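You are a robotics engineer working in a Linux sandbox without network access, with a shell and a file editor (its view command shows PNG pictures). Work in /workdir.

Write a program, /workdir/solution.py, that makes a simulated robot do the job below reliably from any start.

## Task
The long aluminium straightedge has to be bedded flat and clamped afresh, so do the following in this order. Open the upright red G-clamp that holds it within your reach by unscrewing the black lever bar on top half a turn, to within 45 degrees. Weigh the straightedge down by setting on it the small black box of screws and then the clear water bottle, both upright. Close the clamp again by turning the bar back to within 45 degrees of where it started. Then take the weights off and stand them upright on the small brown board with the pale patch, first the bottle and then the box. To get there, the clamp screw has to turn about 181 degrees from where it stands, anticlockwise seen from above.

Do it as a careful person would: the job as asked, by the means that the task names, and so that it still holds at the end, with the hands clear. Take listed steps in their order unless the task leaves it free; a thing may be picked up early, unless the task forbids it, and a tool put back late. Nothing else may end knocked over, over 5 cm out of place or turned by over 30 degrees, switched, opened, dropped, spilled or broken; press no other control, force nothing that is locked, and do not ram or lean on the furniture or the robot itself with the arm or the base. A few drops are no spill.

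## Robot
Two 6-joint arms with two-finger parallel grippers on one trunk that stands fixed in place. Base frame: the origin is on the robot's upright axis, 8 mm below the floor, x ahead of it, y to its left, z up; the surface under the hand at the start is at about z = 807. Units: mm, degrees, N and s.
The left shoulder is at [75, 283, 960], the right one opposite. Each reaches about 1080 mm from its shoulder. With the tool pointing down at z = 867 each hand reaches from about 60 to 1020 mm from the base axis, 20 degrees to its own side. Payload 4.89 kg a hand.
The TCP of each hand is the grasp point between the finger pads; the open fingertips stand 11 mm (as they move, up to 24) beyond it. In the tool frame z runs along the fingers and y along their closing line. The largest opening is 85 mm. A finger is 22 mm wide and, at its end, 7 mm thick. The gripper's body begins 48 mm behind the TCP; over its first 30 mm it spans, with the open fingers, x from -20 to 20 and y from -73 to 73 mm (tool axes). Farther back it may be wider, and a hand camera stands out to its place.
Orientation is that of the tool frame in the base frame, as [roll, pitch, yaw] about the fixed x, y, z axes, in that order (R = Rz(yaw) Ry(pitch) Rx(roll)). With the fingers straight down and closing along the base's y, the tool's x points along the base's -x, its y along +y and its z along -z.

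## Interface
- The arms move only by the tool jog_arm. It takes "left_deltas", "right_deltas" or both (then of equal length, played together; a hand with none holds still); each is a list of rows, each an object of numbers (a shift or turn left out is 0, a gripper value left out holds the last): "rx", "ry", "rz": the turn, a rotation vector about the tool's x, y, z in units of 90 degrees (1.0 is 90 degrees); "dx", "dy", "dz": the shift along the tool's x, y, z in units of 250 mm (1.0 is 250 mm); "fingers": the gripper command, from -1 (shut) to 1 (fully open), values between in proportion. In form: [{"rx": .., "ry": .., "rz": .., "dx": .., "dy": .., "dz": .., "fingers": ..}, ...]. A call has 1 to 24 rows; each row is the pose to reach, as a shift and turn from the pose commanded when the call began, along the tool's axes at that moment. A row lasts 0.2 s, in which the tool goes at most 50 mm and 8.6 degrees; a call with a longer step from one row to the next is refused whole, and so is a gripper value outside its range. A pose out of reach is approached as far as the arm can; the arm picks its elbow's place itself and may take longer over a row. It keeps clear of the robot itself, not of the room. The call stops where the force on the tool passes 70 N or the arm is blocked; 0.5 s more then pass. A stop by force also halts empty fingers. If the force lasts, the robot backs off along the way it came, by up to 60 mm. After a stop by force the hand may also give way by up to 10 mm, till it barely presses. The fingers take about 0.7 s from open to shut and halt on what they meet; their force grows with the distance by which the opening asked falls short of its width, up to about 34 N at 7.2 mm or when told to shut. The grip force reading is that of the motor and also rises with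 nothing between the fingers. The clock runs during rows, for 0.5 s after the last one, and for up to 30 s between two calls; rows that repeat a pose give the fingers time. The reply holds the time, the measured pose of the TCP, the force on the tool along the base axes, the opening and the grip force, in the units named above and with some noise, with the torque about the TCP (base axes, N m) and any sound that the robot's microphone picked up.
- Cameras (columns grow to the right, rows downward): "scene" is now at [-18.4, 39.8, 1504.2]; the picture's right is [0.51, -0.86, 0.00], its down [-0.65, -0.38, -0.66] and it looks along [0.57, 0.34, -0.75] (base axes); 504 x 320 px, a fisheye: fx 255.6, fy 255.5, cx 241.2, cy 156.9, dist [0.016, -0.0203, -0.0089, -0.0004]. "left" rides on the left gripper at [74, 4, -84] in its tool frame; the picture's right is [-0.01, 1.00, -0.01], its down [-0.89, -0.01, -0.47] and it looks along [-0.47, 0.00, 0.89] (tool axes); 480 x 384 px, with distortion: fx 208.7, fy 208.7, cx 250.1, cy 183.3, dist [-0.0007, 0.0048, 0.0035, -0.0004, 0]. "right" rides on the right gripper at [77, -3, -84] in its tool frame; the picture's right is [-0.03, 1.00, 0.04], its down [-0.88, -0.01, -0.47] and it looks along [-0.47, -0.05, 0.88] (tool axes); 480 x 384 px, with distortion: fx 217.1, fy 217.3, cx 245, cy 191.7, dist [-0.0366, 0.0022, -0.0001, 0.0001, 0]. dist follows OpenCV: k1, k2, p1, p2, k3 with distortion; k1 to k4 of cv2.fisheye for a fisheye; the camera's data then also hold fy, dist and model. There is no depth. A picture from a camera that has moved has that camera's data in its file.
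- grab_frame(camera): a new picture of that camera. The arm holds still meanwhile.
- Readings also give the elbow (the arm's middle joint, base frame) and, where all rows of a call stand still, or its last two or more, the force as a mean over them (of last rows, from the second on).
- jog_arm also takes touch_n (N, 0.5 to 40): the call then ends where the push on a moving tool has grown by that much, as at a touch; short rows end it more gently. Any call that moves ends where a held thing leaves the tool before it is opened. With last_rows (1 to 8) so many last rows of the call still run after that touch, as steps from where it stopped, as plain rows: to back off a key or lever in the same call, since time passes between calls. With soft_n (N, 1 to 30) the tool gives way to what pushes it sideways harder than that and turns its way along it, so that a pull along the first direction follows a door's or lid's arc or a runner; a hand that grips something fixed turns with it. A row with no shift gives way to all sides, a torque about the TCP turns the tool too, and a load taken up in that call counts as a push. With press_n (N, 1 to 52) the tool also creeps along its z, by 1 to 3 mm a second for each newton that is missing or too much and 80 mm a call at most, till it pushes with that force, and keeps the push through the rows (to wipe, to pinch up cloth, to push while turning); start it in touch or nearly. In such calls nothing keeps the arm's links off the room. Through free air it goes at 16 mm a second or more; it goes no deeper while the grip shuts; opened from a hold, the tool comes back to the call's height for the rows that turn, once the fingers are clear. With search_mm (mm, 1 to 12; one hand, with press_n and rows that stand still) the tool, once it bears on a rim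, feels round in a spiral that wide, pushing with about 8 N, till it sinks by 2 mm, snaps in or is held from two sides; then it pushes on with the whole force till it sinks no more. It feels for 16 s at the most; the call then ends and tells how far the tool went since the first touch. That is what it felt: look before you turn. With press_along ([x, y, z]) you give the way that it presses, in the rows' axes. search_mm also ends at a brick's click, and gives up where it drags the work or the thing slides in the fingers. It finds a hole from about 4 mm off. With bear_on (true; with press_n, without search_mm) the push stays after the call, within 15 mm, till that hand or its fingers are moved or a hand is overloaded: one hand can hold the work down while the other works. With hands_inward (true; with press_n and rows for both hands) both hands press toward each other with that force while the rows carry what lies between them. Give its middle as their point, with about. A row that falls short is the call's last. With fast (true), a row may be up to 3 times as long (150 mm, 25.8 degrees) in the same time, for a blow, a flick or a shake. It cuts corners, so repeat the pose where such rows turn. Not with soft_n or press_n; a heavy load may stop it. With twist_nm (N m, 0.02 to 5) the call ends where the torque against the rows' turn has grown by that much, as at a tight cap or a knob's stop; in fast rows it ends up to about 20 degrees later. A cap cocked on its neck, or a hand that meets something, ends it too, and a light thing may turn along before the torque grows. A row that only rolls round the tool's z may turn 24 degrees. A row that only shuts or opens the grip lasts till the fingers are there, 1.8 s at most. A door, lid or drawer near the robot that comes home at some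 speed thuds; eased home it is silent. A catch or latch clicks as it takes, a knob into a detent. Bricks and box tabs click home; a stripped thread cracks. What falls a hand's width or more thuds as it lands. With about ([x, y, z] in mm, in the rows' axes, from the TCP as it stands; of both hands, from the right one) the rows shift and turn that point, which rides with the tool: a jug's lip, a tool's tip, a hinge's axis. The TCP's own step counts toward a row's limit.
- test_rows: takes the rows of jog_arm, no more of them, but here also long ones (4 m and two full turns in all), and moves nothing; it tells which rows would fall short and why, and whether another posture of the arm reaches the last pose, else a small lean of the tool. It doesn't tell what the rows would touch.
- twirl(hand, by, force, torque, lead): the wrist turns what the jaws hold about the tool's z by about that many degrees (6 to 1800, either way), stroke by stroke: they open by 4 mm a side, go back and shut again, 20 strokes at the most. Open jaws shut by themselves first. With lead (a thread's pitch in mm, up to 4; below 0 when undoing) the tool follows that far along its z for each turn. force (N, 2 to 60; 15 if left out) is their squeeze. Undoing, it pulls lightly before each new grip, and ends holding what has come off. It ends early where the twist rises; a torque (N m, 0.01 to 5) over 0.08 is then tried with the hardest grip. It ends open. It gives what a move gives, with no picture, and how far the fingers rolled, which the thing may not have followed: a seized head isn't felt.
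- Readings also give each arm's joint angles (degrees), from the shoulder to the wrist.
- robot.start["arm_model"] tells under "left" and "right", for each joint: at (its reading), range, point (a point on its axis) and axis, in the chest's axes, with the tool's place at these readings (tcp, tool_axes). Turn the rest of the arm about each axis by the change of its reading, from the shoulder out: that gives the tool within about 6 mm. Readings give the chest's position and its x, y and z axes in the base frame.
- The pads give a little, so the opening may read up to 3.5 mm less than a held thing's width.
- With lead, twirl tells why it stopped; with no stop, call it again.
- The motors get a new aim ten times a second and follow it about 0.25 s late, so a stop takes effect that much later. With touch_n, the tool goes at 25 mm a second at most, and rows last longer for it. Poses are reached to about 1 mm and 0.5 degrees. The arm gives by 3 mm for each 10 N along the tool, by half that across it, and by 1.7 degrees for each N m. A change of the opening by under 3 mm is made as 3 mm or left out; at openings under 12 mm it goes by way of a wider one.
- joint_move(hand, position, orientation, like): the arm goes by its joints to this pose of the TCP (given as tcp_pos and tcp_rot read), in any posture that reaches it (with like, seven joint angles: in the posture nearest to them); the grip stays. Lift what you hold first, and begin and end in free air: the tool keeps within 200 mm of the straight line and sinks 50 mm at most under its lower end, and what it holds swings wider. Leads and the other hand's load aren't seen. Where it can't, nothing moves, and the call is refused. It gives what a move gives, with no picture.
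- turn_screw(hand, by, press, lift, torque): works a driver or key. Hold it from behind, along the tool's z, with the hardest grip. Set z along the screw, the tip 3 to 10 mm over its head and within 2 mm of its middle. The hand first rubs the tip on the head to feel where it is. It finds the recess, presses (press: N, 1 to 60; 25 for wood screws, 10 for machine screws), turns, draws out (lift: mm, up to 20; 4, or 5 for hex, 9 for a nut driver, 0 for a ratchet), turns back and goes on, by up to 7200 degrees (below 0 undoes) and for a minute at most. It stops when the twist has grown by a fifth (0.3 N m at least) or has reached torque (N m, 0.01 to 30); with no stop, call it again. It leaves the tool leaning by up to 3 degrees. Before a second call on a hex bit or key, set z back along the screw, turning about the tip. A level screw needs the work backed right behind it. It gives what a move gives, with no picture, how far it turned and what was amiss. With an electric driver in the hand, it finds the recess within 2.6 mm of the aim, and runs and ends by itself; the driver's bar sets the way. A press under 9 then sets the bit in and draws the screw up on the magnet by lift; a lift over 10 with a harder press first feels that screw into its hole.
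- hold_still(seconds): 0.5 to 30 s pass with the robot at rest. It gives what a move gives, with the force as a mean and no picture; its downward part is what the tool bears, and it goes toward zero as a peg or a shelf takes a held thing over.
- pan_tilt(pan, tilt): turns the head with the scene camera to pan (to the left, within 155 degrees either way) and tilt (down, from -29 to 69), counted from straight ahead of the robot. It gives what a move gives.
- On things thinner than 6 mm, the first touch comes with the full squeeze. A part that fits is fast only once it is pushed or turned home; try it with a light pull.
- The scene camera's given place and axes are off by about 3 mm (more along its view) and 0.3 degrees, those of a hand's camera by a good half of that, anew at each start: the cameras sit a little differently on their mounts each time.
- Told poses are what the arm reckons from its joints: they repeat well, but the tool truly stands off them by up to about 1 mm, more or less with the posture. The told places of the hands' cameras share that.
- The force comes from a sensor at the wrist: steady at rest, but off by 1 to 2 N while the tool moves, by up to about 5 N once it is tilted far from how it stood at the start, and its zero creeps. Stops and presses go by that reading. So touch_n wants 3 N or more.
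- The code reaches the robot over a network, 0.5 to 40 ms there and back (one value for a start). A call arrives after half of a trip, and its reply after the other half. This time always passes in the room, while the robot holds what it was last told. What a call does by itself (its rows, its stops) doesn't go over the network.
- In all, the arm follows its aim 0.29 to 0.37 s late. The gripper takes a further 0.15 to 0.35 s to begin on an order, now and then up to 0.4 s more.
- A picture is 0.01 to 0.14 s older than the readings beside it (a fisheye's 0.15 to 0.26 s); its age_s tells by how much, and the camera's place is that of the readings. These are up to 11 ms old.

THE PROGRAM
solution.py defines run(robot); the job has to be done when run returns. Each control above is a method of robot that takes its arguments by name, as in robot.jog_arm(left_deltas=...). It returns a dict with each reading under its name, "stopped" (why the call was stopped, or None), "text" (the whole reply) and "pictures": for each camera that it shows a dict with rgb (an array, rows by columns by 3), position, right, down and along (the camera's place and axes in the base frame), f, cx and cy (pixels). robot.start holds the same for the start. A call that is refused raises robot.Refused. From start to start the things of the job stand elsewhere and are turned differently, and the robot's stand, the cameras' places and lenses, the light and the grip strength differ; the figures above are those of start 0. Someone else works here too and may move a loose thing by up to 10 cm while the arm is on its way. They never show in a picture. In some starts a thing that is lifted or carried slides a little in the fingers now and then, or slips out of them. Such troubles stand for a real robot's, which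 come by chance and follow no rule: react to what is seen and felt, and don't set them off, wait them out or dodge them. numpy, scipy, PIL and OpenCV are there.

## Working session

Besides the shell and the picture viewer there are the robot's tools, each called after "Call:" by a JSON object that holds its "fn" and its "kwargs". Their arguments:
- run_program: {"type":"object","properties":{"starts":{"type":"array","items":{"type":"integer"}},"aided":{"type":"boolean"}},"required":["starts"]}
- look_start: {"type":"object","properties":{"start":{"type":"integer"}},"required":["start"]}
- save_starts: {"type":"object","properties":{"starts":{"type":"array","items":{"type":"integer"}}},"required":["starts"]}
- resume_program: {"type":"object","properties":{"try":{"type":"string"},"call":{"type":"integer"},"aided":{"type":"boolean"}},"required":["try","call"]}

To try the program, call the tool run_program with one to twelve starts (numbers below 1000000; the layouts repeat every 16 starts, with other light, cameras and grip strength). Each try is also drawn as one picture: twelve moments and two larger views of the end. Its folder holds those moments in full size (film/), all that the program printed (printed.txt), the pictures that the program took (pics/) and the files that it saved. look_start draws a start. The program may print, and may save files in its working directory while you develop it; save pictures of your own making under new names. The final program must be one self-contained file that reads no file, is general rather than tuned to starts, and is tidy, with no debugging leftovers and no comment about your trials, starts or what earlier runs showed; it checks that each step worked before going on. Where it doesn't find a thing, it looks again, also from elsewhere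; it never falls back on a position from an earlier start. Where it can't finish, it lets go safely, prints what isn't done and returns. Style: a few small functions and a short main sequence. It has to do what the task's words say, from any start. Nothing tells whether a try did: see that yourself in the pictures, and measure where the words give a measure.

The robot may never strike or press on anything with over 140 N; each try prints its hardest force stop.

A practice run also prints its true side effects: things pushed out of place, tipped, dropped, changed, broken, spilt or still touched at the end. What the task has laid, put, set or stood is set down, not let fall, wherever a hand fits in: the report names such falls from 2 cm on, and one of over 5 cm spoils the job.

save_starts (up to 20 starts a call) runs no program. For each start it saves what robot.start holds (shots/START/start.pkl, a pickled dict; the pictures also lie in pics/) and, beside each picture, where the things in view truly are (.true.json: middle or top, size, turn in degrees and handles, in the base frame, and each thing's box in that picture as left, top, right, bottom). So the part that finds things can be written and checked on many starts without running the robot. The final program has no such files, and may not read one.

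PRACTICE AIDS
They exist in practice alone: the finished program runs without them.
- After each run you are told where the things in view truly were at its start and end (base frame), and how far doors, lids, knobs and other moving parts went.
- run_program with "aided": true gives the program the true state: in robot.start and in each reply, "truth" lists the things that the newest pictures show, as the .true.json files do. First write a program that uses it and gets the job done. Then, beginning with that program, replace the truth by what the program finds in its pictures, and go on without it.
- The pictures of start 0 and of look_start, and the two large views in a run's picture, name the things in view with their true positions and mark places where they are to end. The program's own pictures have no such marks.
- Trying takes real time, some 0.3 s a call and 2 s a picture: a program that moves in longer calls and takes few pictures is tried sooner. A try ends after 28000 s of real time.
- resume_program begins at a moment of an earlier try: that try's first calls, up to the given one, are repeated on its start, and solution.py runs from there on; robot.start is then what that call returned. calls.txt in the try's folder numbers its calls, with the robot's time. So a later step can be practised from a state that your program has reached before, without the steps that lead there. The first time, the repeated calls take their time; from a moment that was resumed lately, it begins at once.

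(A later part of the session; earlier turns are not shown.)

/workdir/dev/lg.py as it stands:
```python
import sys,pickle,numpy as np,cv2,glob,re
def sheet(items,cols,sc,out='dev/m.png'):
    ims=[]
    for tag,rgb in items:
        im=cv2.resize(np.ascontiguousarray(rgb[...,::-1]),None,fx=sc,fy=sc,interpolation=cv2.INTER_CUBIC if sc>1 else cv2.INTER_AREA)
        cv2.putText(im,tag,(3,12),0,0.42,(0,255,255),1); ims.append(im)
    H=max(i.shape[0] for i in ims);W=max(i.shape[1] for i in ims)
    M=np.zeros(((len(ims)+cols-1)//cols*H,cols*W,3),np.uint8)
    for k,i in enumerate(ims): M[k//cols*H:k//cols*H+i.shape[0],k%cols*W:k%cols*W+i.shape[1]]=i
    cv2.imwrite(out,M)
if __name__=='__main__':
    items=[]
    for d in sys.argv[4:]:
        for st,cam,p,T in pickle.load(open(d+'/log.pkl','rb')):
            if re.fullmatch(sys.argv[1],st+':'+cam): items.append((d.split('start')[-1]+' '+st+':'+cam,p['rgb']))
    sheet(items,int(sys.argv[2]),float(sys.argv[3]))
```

Call:
{"fn": "run_program", "kwargs": {"starts": [100,101,103,104,105,106,107,108], "aided": true}}

```text
start 100: the program ran to its end; ended at 350 s after 240 calls; force stops 0; side effects: none; picture: runs/010_start100/film.png
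truly, at the start (base frame, mm): clamp screw middle [523.0, 35.0, 968.0], turned to 3655.5 degrees (shut 0.0, open 16650.0); box of wood screws middle [716.0, -146.0, 828.0], turned 95.0 degrees; aluminium straightedge middle [794.0, 7.0, 805.0], turned -95.0 degrees; water bottle middle [860.0, -178.0, 909.0], turned 0.0 degrees; laminated test board middle [759.0, 360.0, 811.0], turned 88.0 degrees; near g-clamp middle [498.0, 73.0, 867.0], turned -57.0 degrees; router switch middle [448.0, -234.0, 872.0], turned to -12.0 degrees (shut -12.0, open 12.0)
truly, at the end (base frame, mm): clamp screw middle [518.0, 32.0, 968.0], turned to 3652.2 degrees (shut 0.0, open 16650.0); box of wood screws middle [758.0, 300.0, 846.0], turned -107.0 degrees; aluminium straightedge middle [794.0, 7.0, 805.0], turned -95.0 degrees; water bottle middle [759.0, 442.0, 927.0], turned 9.0 degrees; laminated test board middle [759.0, 360.0, 811.0], turned 88.0 degrees; lid middle [759.0, 442.0, 1030.0], turned 9.0 degrees; depth wheel middle [483.0, -295.0, 881.0], turned to -0.0 degrees (shut -160.0, open 91.0); base clamp knob middle [520.0, -261.0, 886.0], turned to -0.0 degrees (shut 0.0, open 180.0); router switch middle [448.0, -234.0, 872.0], turned to -12.0 degrees (shut -12.0, open 12.0); collet nut middle [543.0, -315.0, 843.0], turned to 240.0 degrees (shut 0.0, open 240.0); router spindle middle [537.0, -310.0, 842.0], turned to 0.0 degrees (shut 0.0, open 360.0); router base middle [522.0, -298.0, 841.0], slid to -0.0 (shut -14.0, open 8.0); trim router middle [472.0, -264.0, 839.0], turned 49.0 degrees; spindle lock middle [500.0, -230.0, 833.0], slid to 0.0 (shut 0.0, open 12.0); v-groove router bit middle [558.0, -390.0, 805.0], turned -120.0 degrees; short masking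 tape strip middle [533.0, -513.0, 803.0], its own corners [[507.0, -538.0, 803.0], [535.0, -490.0, 803.0], [561.0, -481.0, 806.0], [527.0, -547.0, 803.0]], 100% lying open
truly, parts that move: clamp screw turns from 0 (shut) to 16650 (open) degrees: 3655.5 at the start, 3652.1 to 3835.1 on the way, 3652.2 at the end; router switch turns from -12 (shut) to 12 (open) degrees: -12 at the start, -12 to -12 on the way, -12 at the end; depth wheel turns from -160 (shut) to 91 (open) degrees: -0 at the start, -0 to -0 on the way, -0 at the end; base clamp knob turns from 0 (shut) to 180 (open) degrees: -0 at the start, -0 to -0 on the way, -0 at the end; collet nut turns from 0 (shut) to 240 (open) degrees: 240 at the start, 240 to 240 on the way, 240 at the end; router base slides from -14 (shut) to 8 (open) mm: -0 at the start, -0 to -0 on the way, -0 at the end; spindle lock slides from 0 (shut) to 12 (open) mm: 0 at the start, 0 to 0 on the way, 0 at the end; router spindle turns from 0 (shut) to 360 (open) degrees: 0 at the start, 0 to 0 on the way, 0 at the end

start 101: the program ran to its end; ended at 372 s after 250 calls; force stops 0; side effects: none; picture: runs/010_start101/film.png
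truly, at the start (base frame, mm): clamp screw middle [530.0, 38.0, 972.0], turned to 3655.5 degrees (shut 0.0, open 16650.0); box of wood screws middle [679.0, -229.0, 833.0], turned 5.0 degrees; aluminium straightedge middle [803.0, 40.0, 809.0], turned -89.0 degrees; water bottle middle [851.0, -137.0, 913.0], turned 119.0 degrees; laminated test board middle [604.0, 311.0, 816.0], turned -82.0 degrees; base clamp knob middle [561.0, -256.0, 890.0], turned to -0.0 degrees (shut 0.0, open 180.0); depth wheel middle [528.0, -294.0, 886.0], turned to -0.0 degrees (shut -160.0, open 91.0); router switch middle [486.0, -238.0, 876.0], turned to -12.0 degrees (shut -12.0, open 12.0); trim router middle [513.0, -265.0, 843.0], turned 56.0 degrees; router base middle [567.0, -293.0, 846.0], slid to -0.0 (shut -14.0, open 8.0); collet nut middle [589.0, -308.0, 847.0], turned to 240.0 degrees (shut 0.0, open 240.0); lid middle [851.0, -137.0, 1017.0], turned 119.0 degrees; near g-clamp middle [502.0, 73.0, 872.0], turned -51.0 degrees
truly, at the end (base frame, mm): clamp screw middle [529.0, 34.0, 972.0], turned to 3660.1 degrees (shut 0.0, open 16650.0); box of wood screws middle [614.0, 249.0, 851.0], turned 98.0 degrees; aluminium straightedge middle [803.0, 40.0, 809.0], turned -89.0 degrees; water bottle middle [595.0, 393.0, 931.0], turned 130.0 degrees; laminated test board middle [604.0, 311.0, 816.0], turned -82.0 degrees; lid middle [595.0, 393.0, 1035.0], turned 130.0 degrees; depth wheel middle [528.0, -294.0, 886.0], turned to -0.0 degrees (shut -160.0, open 91.0); base clamp knob middle [561.0, -256.0, 890.0], turned to -0.0 degrees (shut 0.0, open 180.0); router switch middle [486.0, -238.0, 876.0], turned to -12.0 degrees (shut -12.0, open 12.0); router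 base middle [567.0, -293.0, 846.0], slid to -0.0 (shut -14.0, open 8.0); collet nut middle [589.0, -308.0, 847.0], turned to 240.0 degrees (shut 0.0, open 240.0); trim router middle [513.0, -265.0, 843.0], turned 56.0 degrees; v-groove router bit middle [627.0, -417.0, 810.0], turned -49.0 degrees
truly, parts that move: clamp screw turns from 0 (shut) to 16650 (open) degrees: 3655.5 at the start, 3655.5 to 3836.2 on the way, 3660.1 at the end; base clamp knob turns from 0 (shut) to 180 (open) degrees: -0 at the start, -0 to -0 on the way, -0 at the end; depth wheel turns from -160 (shut) to 91 (open) degrees: -0 at the start, -0 to -0 on the way, -0 at the end; router switch turns from -12 (shut) to 12 (open) degrees: -12 at the start, -12 to -12 on the way, -12 at the end; router base slides from -14 (shut) to 8 (open) mm: -0 at the start, -0 to -0 on the way, -0 at the end; collet nut turns from 0 (shut) to 240 (open) degrees: 240 at the start, 240 to 240 on the way, 240 at the end; clamp pad slides from 0 (shut) to 185 (open) mm: 40.6 at the start, 40.6 to 75 on the way, 40.7 at the end; spindle lock slides from 0 (shut) to 12 (open) mm: 0 at the start, 0 to 0 on the way, 0 at the end

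start 103: the program ran to its end; ended at 347 s after 245 calls; force stops 0; side effects: none; picture: runs/010_start103/film.png
truly, at the start (base frame, mm): clamp screw middle [546.0, 73.0, 962.0], turned to 3655.5 degrees (shut 0.0, open 16650.0); box of wood screws middle [716.0, -125.0, 823.0], turned 101.0 degrees; aluminium straightedge middle [817.0, 101.0, 799.0], turned -84.0 degrees; water bottle middle [884.0, -46.0, 903.0], turned -8.0 degrees; laminated test board middle [908.0, 347.0, 806.0], turned -162.0 degrees; router switch middle [527.0, -206.0, 866.0], turned to -12.0 degrees (shut -12.0, open 12.0); base clamp knob middle [603.0, -217.0, 880.0], turned to -0.0 degrees (shut 0.0, open 180.0); depth wheel middle [574.0, -258.0, 876.0], turned to -0.0 degrees (shut -160.0, open 91.0); near g-clamp middle [515.0, 105.0, 862.0], turned -46.0 degrees; spindle lock middle [577.0, -191.0, 828.0], slid to 0.0 (shut 0.0, open 12.0); trim router middle [557.0, -230.0, 833.0], turned 61.0 degrees; router base middle [612.0, -253.0, 836.0], slid to -0.0 (shut -14.0, open 8.0); clamp pad middle [546.0, 73.0, 808.0], slid to 40.6 (shut 0.0, open 185.0); collet nut middle [636.0, -266.0, 837.0], turned to 240.0 degrees (shut 0.0, open 240.0)
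truly, at the end (base frame, mm): clamp screw middle [547.0, 73.0, 962.0], turned to 3654.8 degrees (shut 0.0, open 16650.0); box of wood screws middle [853.0, 331.0, 841.0], turned 18.0 degrees; aluminium straightedge middle [818.0, 101.0, 799.0], turned -84.0 degrees; water bottle middle [981.0, 372.0, 921.0], turned -4.0 degrees; laminated test board middle [908.0, 347.0, 806.0], turned -162.0 degrees; depth wheel middle [574.0, -258.0, 876.0], turned to -0.0 degrees (shut -160.0, open 91.0); router switch middle [527.0, -206.0, 866.0], turned to -12.0 degrees (shut -12.0, open 12.0); base clamp knob middle [603.0, -217.0, 880.0], turned to -0.0 degrees (shut 0.0, open 180.0); router base middle [612.0, -253.0, 836.0], slid to -0.0 (shut -14.0, open 8.0); trim router middle [557.0, -230.0, 833.0], turned 61.0 degrees; collet nut middle [636.0, -266.0, 837.0], turned to 240.0 degrees (shut 0.0, open 240.0)
truly, parts that move: clamp screw turns from 0 (shut) to 16650 (open) degrees: 3655.5 at the start, 3654.7 to 3837 on the way, 3654.8 at the end; router switch turns from -12 (shut) to 12 (open) degrees: -12 at the start, -12 to -12 on the way, -12 at the end; base clamp knob turns from 0 (shut) to 180 (open) degrees: -0 at the start, -0 to -0 on the way, -0 at the end; depth wheel turns from -160 (shut) to 91 (open) degrees: -0 at the start, -0 to -0 on the way, -0 at the end; spindle lock slides from 0 (shut) to 12 (open) mm: 0 at the start, 0 to 0 on the way, 0 at the end; router base slides from -14 (shut) to 8 (open) mm: -0 at the start, -0 to -0 on the way, -0 at the end; clamp pad slides from 0 (shut) to 185 (open) mm: 40.6 at the start, 40.6 to 42.6 on the way, 40.6 at the end; collet nut turns from 0 (shut) to 240 (open) degrees: 240 at the start, 240 to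 240 on the way, 240 at the end

start 104: the program ran to its end; ended at 352 s after 238 calls; force stops 0; side effects: none; picture: runs/010_start104/film.png
truly, at the start (base frame, mm): clamp screw middle [556.0, 79.0, 956.0], turned to 3655.5 degrees (shut 0.0, open 16650.0); box of wood screws middle [755.0, -21.0, 816.0], turned 10.0 degrees; aluminium straightedge middle [828.0, 88.0, 793.0], turned -88.0 degrees; water bottle middle [916.0, -135.0, 897.0], turned -9.0 degrees; laminated test board middle [659.0, 362.0, 799.0], turned 168.0 degrees; router switch middle [517.0, -197.0, 860.0], turned to -12.0 degrees (shut -12.0, open 12.0); base clamp knob middle [593.0, -214.0, 874.0], turned to -0.0 degrees (shut 0.0, open 180.0); depth wheel middle [560.0, -253.0, 870.0], turned to -0.0 degrees (shut -160.0, open 91.0); trim router middle [545.0, -224.0, 827.0], turned 57.0 degrees; spindle lock middle [568.0, -186.0, 822.0], slid to 0.0 (shut 0.0, open 12.0); router base middle [599.0, -250.0, 830.0], slid to -0.0 (shut -14.0, open 8.0); collet nut middle [622.0, -265.0, 831.0], turned to 240.0 degrees (shut 0.0, open 240.0); near g-clamp middle [527.0, 114.0, 855.0], turned -50.0 degrees
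truly, at the end (base frame, mm): clamp screw middle [552.0, 76.0, 956.0], turned to 3655.4 degrees (shut 0.0, open 16650.0); box of wood screws middle [828.0, 322.0, 830.0], turned 38.0 degrees; aluminium straightedge middle [828.0, 88.0, 793.0], turned -88.0 degrees; water bottle middle [682.0, 358.0, 915.0], turned 1.0 degrees; laminated test board middle [659.0, 362.0, 799.0], turned 168.0 degrees; lid middle [682.0, 358.0, 1018.0], turned 1.0 degrees; depth wheel middle [560.0, -253.0, 870.0], turned to -0.0 degrees (shut -160.0, open 91.0); base clamp knob middle [593.0, -214.0, 874.0], turned to -0.0 degrees (shut 0.0, open 180.0); router switch middle [517.0, -197.0, 860.0], turned to -12.0 degrees (shut -12.0, open 12.0); router base middle [599.0, -250.0, 830.0], slid to -0.0 (shut -14.0, open 8.0); router spindle middle [616.0, -261.0, 830.0], turned to 0.0 degrees (shut 0.0, open 360.0); collet nut middle [622.0, -265.0, 831.0], turned to 240.0 degrees (shut 0.0, open 240.0)
truly, parts that move: clamp screw turns from 0 (shut) to 16650 (open) degrees: 3655.5 at the start, 3655.3 to 3835 on the way, 3655.4 at the end; router switch turns from -12 (shut) to 12 (open) degrees: -12 at the start, -12 to -12 on the way, -12 at the end; base clamp knob turns from 0 (shut) to 180 (open) degrees: -0 at the start, -0 to -0 on the way, -0 at the end; depth wheel turns from -160 (shut) to 91 (open) degrees: -0 at the start, -0 to -0 on the way, -0 at the end; spindle lock slides from 0 (shut) to 12 (open) mm: 0 at the start, 0 to 0 on the way, 0 at the end; router base slides from -14 (shut) to 8 (open) mm: -0 at the start, -0 to -0 on the way, -0 at the end; collet nut turns from 0 (shut) to 240 (open) degrees: 240 at the start, 240 to 240 on the way, 240 at the end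; clamp pad slides from 0 (shut) to 185 (open) mm: 40.6 at the start, 40.6 to 42.6 on the way, 40.6 at the end
Stopped: neither hand has room to move the box. Not done: stand the bottle and the box on the board.

start 105: the program ran to its end; ended at 376 s after 249 calls; force stops 0; side effects: none; picture: runs/010_start105/film.png
truly, at the start (base frame, mm): clamp screw middle [519.0, 42.0, 960.0], turned to 3655.5 degrees (shut 0.0, open 16650.0); box of wood screws middle [756.0, -112.0, 821.0], turned -100.0 degrees; aluminium straightedge middle [791.0, 29.0, 797.0], turned -92.0 degrees; water bottle middle [899.0, -210.0, 901.0], turned -26.0 degrees; laminated test board middle [666.0, 389.0, 804.0], turned 37.0 degrees; router switch middle [458.0, -230.0, 864.0], turned to -12.0 degrees (shut -12.0, open 12.0); base clamp knob middle [532.0, -253.0, 878.0], turned to -0.0 degrees (shut 0.0, open 180.0); depth wheel middle [497.0, -289.0, 874.0], turned to -0.0 degrees (shut -160.0, open 91.0); spindle lock middle [510.0, -223.0, 826.0], slid to 0.0 (shut 0.0, open 12.0); trim router middle [484.0, -259.0, 831.0], turned 52.0 degrees; router base middle [535.0, -290.0, 834.0], slid to -0.0 (shut -14.0, open 8.0); near g-clamp middle [492.0, 79.0, 860.0], turned -54.0 degrees; collet nut middle [557.0, -306.0, 835.0], turned to 240.0 degrees (shut 0.0, open 240.0)
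truly, at the end (base frame, mm): clamp screw middle [515.0, 39.0, 960.0], turned to 3655.6 degrees (shut 0.0, open 16650.0); box of wood screws middle [621.0, 352.0, 839.0], turned 112.0 degrees; aluminium straightedge middle [791.0, 29.0, 797.0], turned -92.0 degrees; water bottle middle [729.0, 442.0, 919.0], turned -7.0 degrees; laminated test board middle [666.0, 389.0, 804.0], turned 37.0 degrees; lid middle [729.0, 442.0, 1023.0], turned -7.0 degrees; depth wheel middle [497.0, -289.0, 874.0], turned to -0.0 degrees (shut -160.0, open 91.0); base clamp knob middle [532.0, -253.0, 878.0], turned to -0.0 degrees (shut 0.0, open 180.0); router switch middle [458.0, -230.0, 864.0], turned to -12.0 degrees (shut -12.0, open 12.0); collet nut middle [557.0, -306.0, 835.0], turned to 240.0 degrees (shut 0.0, open 240.0); router spindle middle [551.0, -302.0, 835.0], turned to 0.0 degrees (shut 0.0, open 360.0); router base middle [535.0, -290.0, 834.0], slid to -0.0 (shut -14.0, open 8.0); trim router middle [484.0, -259.0, 831.0], turned 52.0 degrees
truly, parts that move: clamp screw turns from 0 (shut) to 16650 (open) degrees: 3655.5 at the start, 3655.5 to 3833.4 on the way, 3655.6 at the end; router switch turns from -12 (shut) to 12 (open) degrees: -12 at the start, -12 to -12 on the way, -12 at the end; base clamp knob turns from 0 (shut) to 180 (open) degrees: -0 at the start, -0 to -0 on the way, -0 at the end; depth wheel turns from -160 (shut) to 91 (open) degrees: -0 at the start, -0 to -0 on the way, -0 at the end; spindle lock slides from 0 (shut) to 12 (open) mm: 0 at the start, 0 to 0 on the way, 0 at the end; router base slides from -14 (shut) to 8 (open) mm: -0 at the start, -0 to -0 on the way, -0 at the end; collet nut turns from 0 (shut) to 240 (open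) degrees: 240 at the start, 240 to 240 on the way, 240 at the end; router spindle turns from 0 (shut) to 360 (open) degrees: 0 at the start, 0 to 0 on the way, 0 at the end
Stopped: I can't see the board standing anywhere. Not done: stand the bottle and the box on the board.

start 106: the program ran to its end; ended at 335 s after 237 calls; force stops 0; side effects: none; picture: runs/010_start106/film.png
truly, at the start (base frame, mm): clamp screw middle [553.0, 68.0, 968.0], turned to 3655.5 degrees (shut 0.0, open 16650.0); box of wood screws middle [660.0, -73.0, 829.0], turned -24.0 degrees; aluminium straightedge middle [826.0, 77.0, 806.0], turned -88.0 degrees; water bottle middle [898.0, -145.0, 909.0], turned 76.0 degrees; laminated test board middle [705.0, 287.0, 812.0], turned 90.0 degrees; router switch middle [515.0, -208.0, 872.0], turned to -12.0 degrees (shut -12.0, open 12.0); base clamp knob middle [590.0, -225.0, 886.0], turned to -0.0 degrees (shut 0.0, open 180.0); depth wheel middle [558.0, -264.0, 882.0], turned to -0.0 degrees (shut -160.0, open 91.0); trim router middle [543.0, -235.0, 839.0], turned 57.0 degrees; near g-clamp middle [524.0, 102.0, 868.0], turned -50.0 degrees; router base middle [597.0, -261.0, 842.0], slid to -0.0 (shut -14.0, open 8.0); collet nut middle [619.0, -276.0, 843.0], turned to 240.0 degrees (shut 0.0, open 240.0)
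truly, at the end (base frame, mm): clamp screw middle [552.0, 64.0, 968.0], turned to 3654.2 degrees (shut 0.0, open 16650.0); box of wood screws middle [707.0, 226.0, 847.0], turned 15.0 degrees; aluminium straightedge middle [826.0, 76.0, 806.0], turned -88.0 degrees; water bottle middle [708.0, 369.0, 927.0], turned 86.0 degrees; laminated test board middle [705.0, 287.0, 812.0], turned 90.0 degrees; lid middle [708.0, 369.0, 1031.0], turned 86.0 degrees; depth wheel middle [558.0, -264.0, 882.0], turned to -0.0 degrees (shut -160.0, open 91.0); base clamp knob middle [590.0, -225.0, 886.0], turned to -0.0 degrees (shut 0.0, open 180.0); router switch middle [515.0, -208.0, 872.0], turned to -12.0 degrees (shut -12.0, open 12.0); router base middle [597.0, -261.0, 842.0], slid to -0.0 (shut -14.0, open 8.0); collet nut middle [619.0, -276.0, 843.0], turned to 240.0 degrees (shut 0.0, open 240.0); trim router middle [543.0, -235.0, 839.0], turned 57.0 degrees
truly, parts that move: clamp screw turns from 0 (shut) to 16650 (open) degrees: 3655.5 at the start, 3654.1 to 3838 on the way, 3654.2 at the end; router switch turns from -12 (shut) to 12 (open) degrees: -12 at the start, -12 to -12 on the way, -12 at the end; base clamp knob turns from 0 (shut) to 180 (open) degrees: -0 at the start, -0 to -0 on the way, -0 at the end; depth wheel turns from -160 (shut) to 91 (open) degrees: -0 at the start, -0 to -0 on the way, -0 at the end; router base slides from -14 (shut) to 8 (open) mm: -0 at the start, -0 to -0 on the way, -0 at the end; collet nut turns from 0 (shut) to 240 (open) degrees: 240 at the start, 240 to 240 on the way, 240 at the end; router spindle turns from 0 (shut) to 360 (open) degrees: 0 at the start, 0 to 0 on the way, 0 at the end; clamp pad slides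 from 0 (shut) to 185 (open) mm: 40.6 at the start, 40.6 to 75 on the way, 40.6 at the end

start 107: the program ran to its end; ended at 354 s after 238 calls; force stops 0; side effects: none; picture: runs/010_start107/film.png
truly, at the start (base frame, mm): clamp screw middle [533.0, 116.0, 956.0], turned to 3655.5 degrees (shut 0.0, open 16650.0); box of wood screws middle [699.0, -88.0, 817.0], turned -51.0 degrees; aluminium straightedge middle [805.0, 135.0, 794.0], turned -86.0 degrees; water bottle middle [909.0, -168.0, 897.0], turned -3.0 degrees; laminated test board middle [602.0, 519.0, 800.0], turned 80.0 degrees; router switch middle [505.0, -162.0, 860.0], turned to -12.0 degrees (shut -12.0, open 12.0); near g-clamp middle [502.0, 149.0, 856.0], turned -48.0 degrees; base clamp knob middle [581.0, -176.0, 874.0], turned to -0.0 degrees (shut 0.0, open 180.0); depth wheel middle [550.0, -216.0, 870.0], turned to -0.0 degrees (shut -160.0, open 91.0)
truly, at the end (base frame, mm): clamp screw middle [534.0, 116.0, 956.0], turned to 3652.7 degrees (shut 0.0, open 16650.0); box of wood screws middle [590.0, 462.0, 835.0], turned -24.0 degrees; aluminium straightedge middle [805.0, 135.0, 794.0], turned -85.0 degrees; water bottle middle [615.0, 600.0, 915.0], turned -2.0 degrees; laminated test board middle [602.0, 519.0, 800.0], turned 80.0 degrees; lid middle [615.0, 600.0, 1019.0], turned -2.0 degrees; depth wheel middle [550.0, -216.0, 870.0], turned to -0.0 degrees (shut -160.0, open 91.0); base clamp knob middle [581.0, -176.0, 874.0], turned to -0.0 degrees (shut 0.0, open 180.0); router switch middle [505.0, -162.0, 860.0], turned to -12.0 degrees (shut -12.0, open 12.0); near g-clamp middle [501.0, 147.0, 856.0], turned -43.0 degrees
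truly, parts that move: clamp screw turns from 0 (shut) to 16650 (open) degrees: 3655.5 at the start, 3652.6 to 3834.7 on the way, 3652.7 at the end; router switch turns from -12 (shut) to 12 (open) degrees: -12 at the start, -12 to -12 on the way, -12 at the end; base clamp knob turns from 0 (shut) to 180 (open) degrees: -0 at the start, -0 to -0 on the way, -0 at the end; depth wheel turns from -160 (shut) to 91 (open) degrees: -0 at the start, -0 to -0 on the way, -0 at the end; clamp pad slides from 0 (shut) to 185 (open) mm: 40.6 at the start, 40.6 to 75 on the way, 40.6 at the end; spindle lock slides from 0 (shut) to 12 (open) mm: 0 at the start, 0 to 0 on the way, 0 at the end; router base slides from -14 (shut) to 8 (open) mm: -0 at the start, -0 to -0 on the way, -0 at the end; router spindle turns from 0 (shut) to 360 (open) degrees: 0 at the start, 0 to 0 on the way, 0 at the end

start 108: the program ran to its end; ended at 343 s after 237 calls; force stops 0; side effects: none; picture: runs/010_start108/film.png
truly, at the start (base frame, mm): clamp screw middle [568.0, 23.0, 957.0], turned to 3655.5 degrees (shut 0.0, open 16650.0); box of wood screws middle [819.0, -139.0, 818.0], turned 59.0 degrees; aluminium straightedge middle [841.0, 17.0, 795.0], turned -91.0 degrees; water bottle middle [1037.0, -157.0, 898.0], turned 7.0 degrees; laminated test board middle [956.0, 236.0, 801.0], turned 161.0 degrees; router switch middle [514.0, -251.0, 861.0], turned to -12.0 degrees (shut -12.0, open 12.0); base clamp knob middle [589.0, -272.0, 875.0], turned to -0.0 degrees (shut 0.0, open 180.0); depth wheel middle [554.0, -309.0, 871.0], turned to -0.0 degrees (shut -160.0, open 91.0); near g-clamp middle [541.0, 59.0, 857.0], turned -53.0 degrees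; trim router middle [541.0, -279.0, 828.0], turned 54.0 degrees; spindle lock middle [566.0, -242.0, 823.0], slid to 0.0 (shut 0.0, open 12.0)
truly, at the end (base frame, mm): clamp screw middle [564.0, 20.0, 957.0], turned to 3656.3 degrees (shut 0.0, open 16650.0); box of wood screws middle [904.0, 253.0, 836.0], turned -19.0 degrees; aluminium straightedge middle [841.0, 16.0, 795.0], turned -91.0 degrees; water bottle middle [1031.0, 208.0, 916.0], turned 21.0 degrees; laminated test board middle [956.0, 236.0, 801.0], turned 161.0 degrees; depth wheel middle [554.0, -309.0, 871.0], turned to -0.0 degrees (shut -160.0, open 91.0); base clamp knob middle [589.0, -272.0, 875.0], turned to -0.0 degrees (shut 0.0, open 180.0); router switch middle [514.0, -251.0, 861.0], turned to -12.0 degrees (shut -12.0, open 12.0); router base middle [593.0, -308.0, 831.0], slid to -0.0 (shut -14.0, open 8.0); trim router middle [541.0, -279.0, 828.0], turned 54.0 degrees; collet nut middle [615.0, -324.0, 832.0], turned to 240.0 degrees (shut 0.0, open 240.0); spindle lock middle [566.0, -242.0, 823.0], slid to 0.0 (shut 0.0, open 12.0)
truly, parts that move: clamp screw turns from 0 (shut) to 16650 (open) degrees: 3655.5 at the start, 3655.5 to 3835.9 on the way, 3656.3 at the end; router switch turns from -12 (shut) to 12 (open) degrees: -12 at the start, -12 to -12 on the way, -12 at the end; base clamp knob turns from 0 (shut) to 180 (open) degrees: -0 at the start, -0 to -0 on the way, -0 at the end; depth wheel turns from -160 (shut) to 91 (open) degrees: -0 at the start, -0 to -0 on the way, -0 at the end; spindle lock slides from 0 (shut) to 12 (open) mm: 0 at the start, 0 to 0 on the way, 0 at the end; router base slides from -14 (shut) to 8 (open) mm: -0 at the start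, -0 to -0 on the way, -0 at the end; collet nut turns from 0 (shut) to 240 (open) degrees: 240 at the start, 240 to 240 on the way, 240 at the end; clamp pad slides from 0 (shut) to 185 (open) mm: 40.6 at the start, 40.6 to 42.6 on the way, 40.6 at the end
```

```bash
cd /workdir && grep -E 'FIT|>>|STOP' runs/010_start104/log.txt | grep -v 'FIT .* straightedge' | cut -c1-170 | tail -32; echo; grep -E 'FIT .* board' runs/010_start105/log.txt | cut -c1-110 | awk 'NR==1||NR>12'; python dev/lk.py 1.25 104:0,27 105:0,31
```

```text
   FIT 22 box 0.58 ok [762.  80. 798.   4.] err [-0.7 -2.   1.8  0.5] 0.2s
   FIT 22 bottle 0.51 ok [893.  85. 792.   0.] err [ 0.1 -2.5 -4.5] 0.1s
   FIT 23 board 0.54 ok [662. 355. 811. -12.] err [ 3.3 -7.3  3.3 -0.2] 0.2s
   FIT 23 box 0.55 ok [763.  79. 798.   3.] err [-0.5 -2.9  1.6  0.2] 0.2s
   FIT 23 bottle 0.52 ok [894.  82. 797.   0.] err [ 1.3 -4.8  0.5] 0.1s
>> approach ['bottle', 'board'] [891.8  83.8 919.4 -32.   55. ]
>> carry ['bottle'] True
   FIT 24 board 0.50 ok [661. 358. 808. -11.] err [ 1.9 -3.8 -0.2  0.7] 0.2s
267.9 l [736. 343. 933.] w56.4 g28 F[ 1.   0.7 -3.6] STOP stopped in row 5 (left hand): the force on the tool changed by as much as was asked; the commanded pose now li [
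>> transfer ['bottle', 'board'] None
   FIT 25 board 0.61 ok [661. 359. 809. -12.] err [ 1.8 -3.   1.   0.3] 0.2s
   FIT 25 box 0.50 ok [761.  78. 800.   2.] err [-1.6 -3.7  4.1 -0.5] 0.3s
   FIT 25 bottle 0.56 ok [737. 342. 809.   0.] err [ 0.4 -3.2  1.3] 0.1s
>> plan_grip ['box', 'board'] ('left', array([761.4,  78.3, 824.8,   2.5, -10. ]))
   FIT 26 board 0.37 ok [785. 332. 811. -13.] err [126.2 -29.7   3.2  -0.9] 0.3s
   FIT 26 bottle 0.31 ok [729. 332. 806.   0.] err [ -7.9 -12.6  -1.7] 0.1s
   FIT 26 box 0.55 ok [763.  80. 798.   2.] err [-0.5 -1.7  2.3 -0.6] 0.3s
   FIT 27 board 0.29 UNSEEN [817. 254. 811. 171.] err [ 158.4 -107.8    2.8    2.7] 0.3s
   FIT 27 bottle 0.34 ok [725. 320. 813.   0.] err [-12.2 -24.7   5.2] 0.1s
   FIT 27 box 0.67 ok [762.  81. 800.   2.] err [-0.7 -1.2  4.  -0.7] 0.3s
>> approach ['box', 'board'] [762.3  80.8 824.8   2.3 -10. ]
>> carry ['box'] True
   FIT 28 board 0.44 ok [658. 360. 810. -12.] err [-0.6 -1.6  2.4  0.1] 0.3s
319.5 l [750. 339. 863.] w70.5 g29 F[ 1.1  0.8 -5.1] STOP stopped in row 5 (left hand): the force on the tool changed by as much as was asked; the commanded pose now li [
325.2 l [824. 323. 882.] w70.5 g28 F[ 0.1 -0.5 -5.4] STOP stopped in row 8 (left hand): the force on the tool changed by as much as was asked; the commanded pose now li [
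>> carry ['box'] False
332.5 l [824. 323. 842.] w70.5 g28 F[ 0.1  0.1 -4.6] STOP stopped in row 13 (left hand): the force on the tool changed by as much as was asked; the commanded pose now l [
>> transfer ['box', 'board'] None
   FIT 29 board 0.50 ok [660. 358. 806. -12.] err [ 1.1 -3.6 -1.6 -0.1] 0.2s
   FIT 29 box 0.33 UNSEEN [829. 317. 793.  99.] err [ 0.5 -4.9  2.6 60.5] 0.3s
   FIT 29 box 0.35 ok [818. 322. 809.  51.] err [-10.5  -0.1  19.3  13.3] 1.7s
   FIT 29 bottle 0.59 ok [682. 356. 806.   0.] err [ 0.4 -2.3 -2.1] 0.1s

   FIT 0 board 0.58 ok [ 668.  387.  812. -143.] err [ 1.9 -1.6 -1.4  0.1] 3.1s
   FIT 23 board 0.45 ok [ 671.  390.  813. -144.] err [ 5.2  1.  -0.1 -1. ] 0.2s
   FIT 24 board 0.43 ok [ 666.  386.  814. -143.] err [-0.5 -2.9  0.6 -0.4] 0.3s
   FIT 25 board 0.54 ok [ 669.  388.  812. -142.] err [ 2.5 -1.  -1.1  0.6] 0.2s
   FIT 26 board 0.41 ok [ 670.  385.  815. -144.] err [ 3.8 -4.4  2.3 -0.6] 0.3s
   FIT 27 board 0.31 UNSEEN [ 671.  390.  813. -144.] err [ 5.3  0.9 -0.3 -1. ] 0.3s
   FIT 28 board 0.31 UNSEEN [ 776.  471.  814. -143.] err [109.6  81.7   0.9   0.4] 0.3s
   FIT 29 board 0.29 UNSEEN [708. 420. 812.  39.] err [41.9 30.9 -1.2  1.6] 0.3s
   FIT 29 board 0.27 UNSEEN [1106.  222.  810.  -92.] err [ 440.2 -167.    -3.5   50.7] 2.6s
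   FIT 30 board 0.25 UNSEEN [763. 393. 812. 127.] err [97.4  4.4 -0.9 89.7] 0.3s
   FIT 30 board 0.32 UNSEEN [662. 481. 813.  -3.] err [ -4.1  91.5   0.3 -39.9] 2.8s
   FIT 31 board 0.23 UNSEEN [654. 425. 811.  29.] err [-12.4  35.6  -2.5  -8.4] 0.3s
   FIT 31 board 0.27 UNSEEN [1123.  227.  807.  -93.] err [ 457.1 -162.2   -5.5   50.5] 2.8s
```

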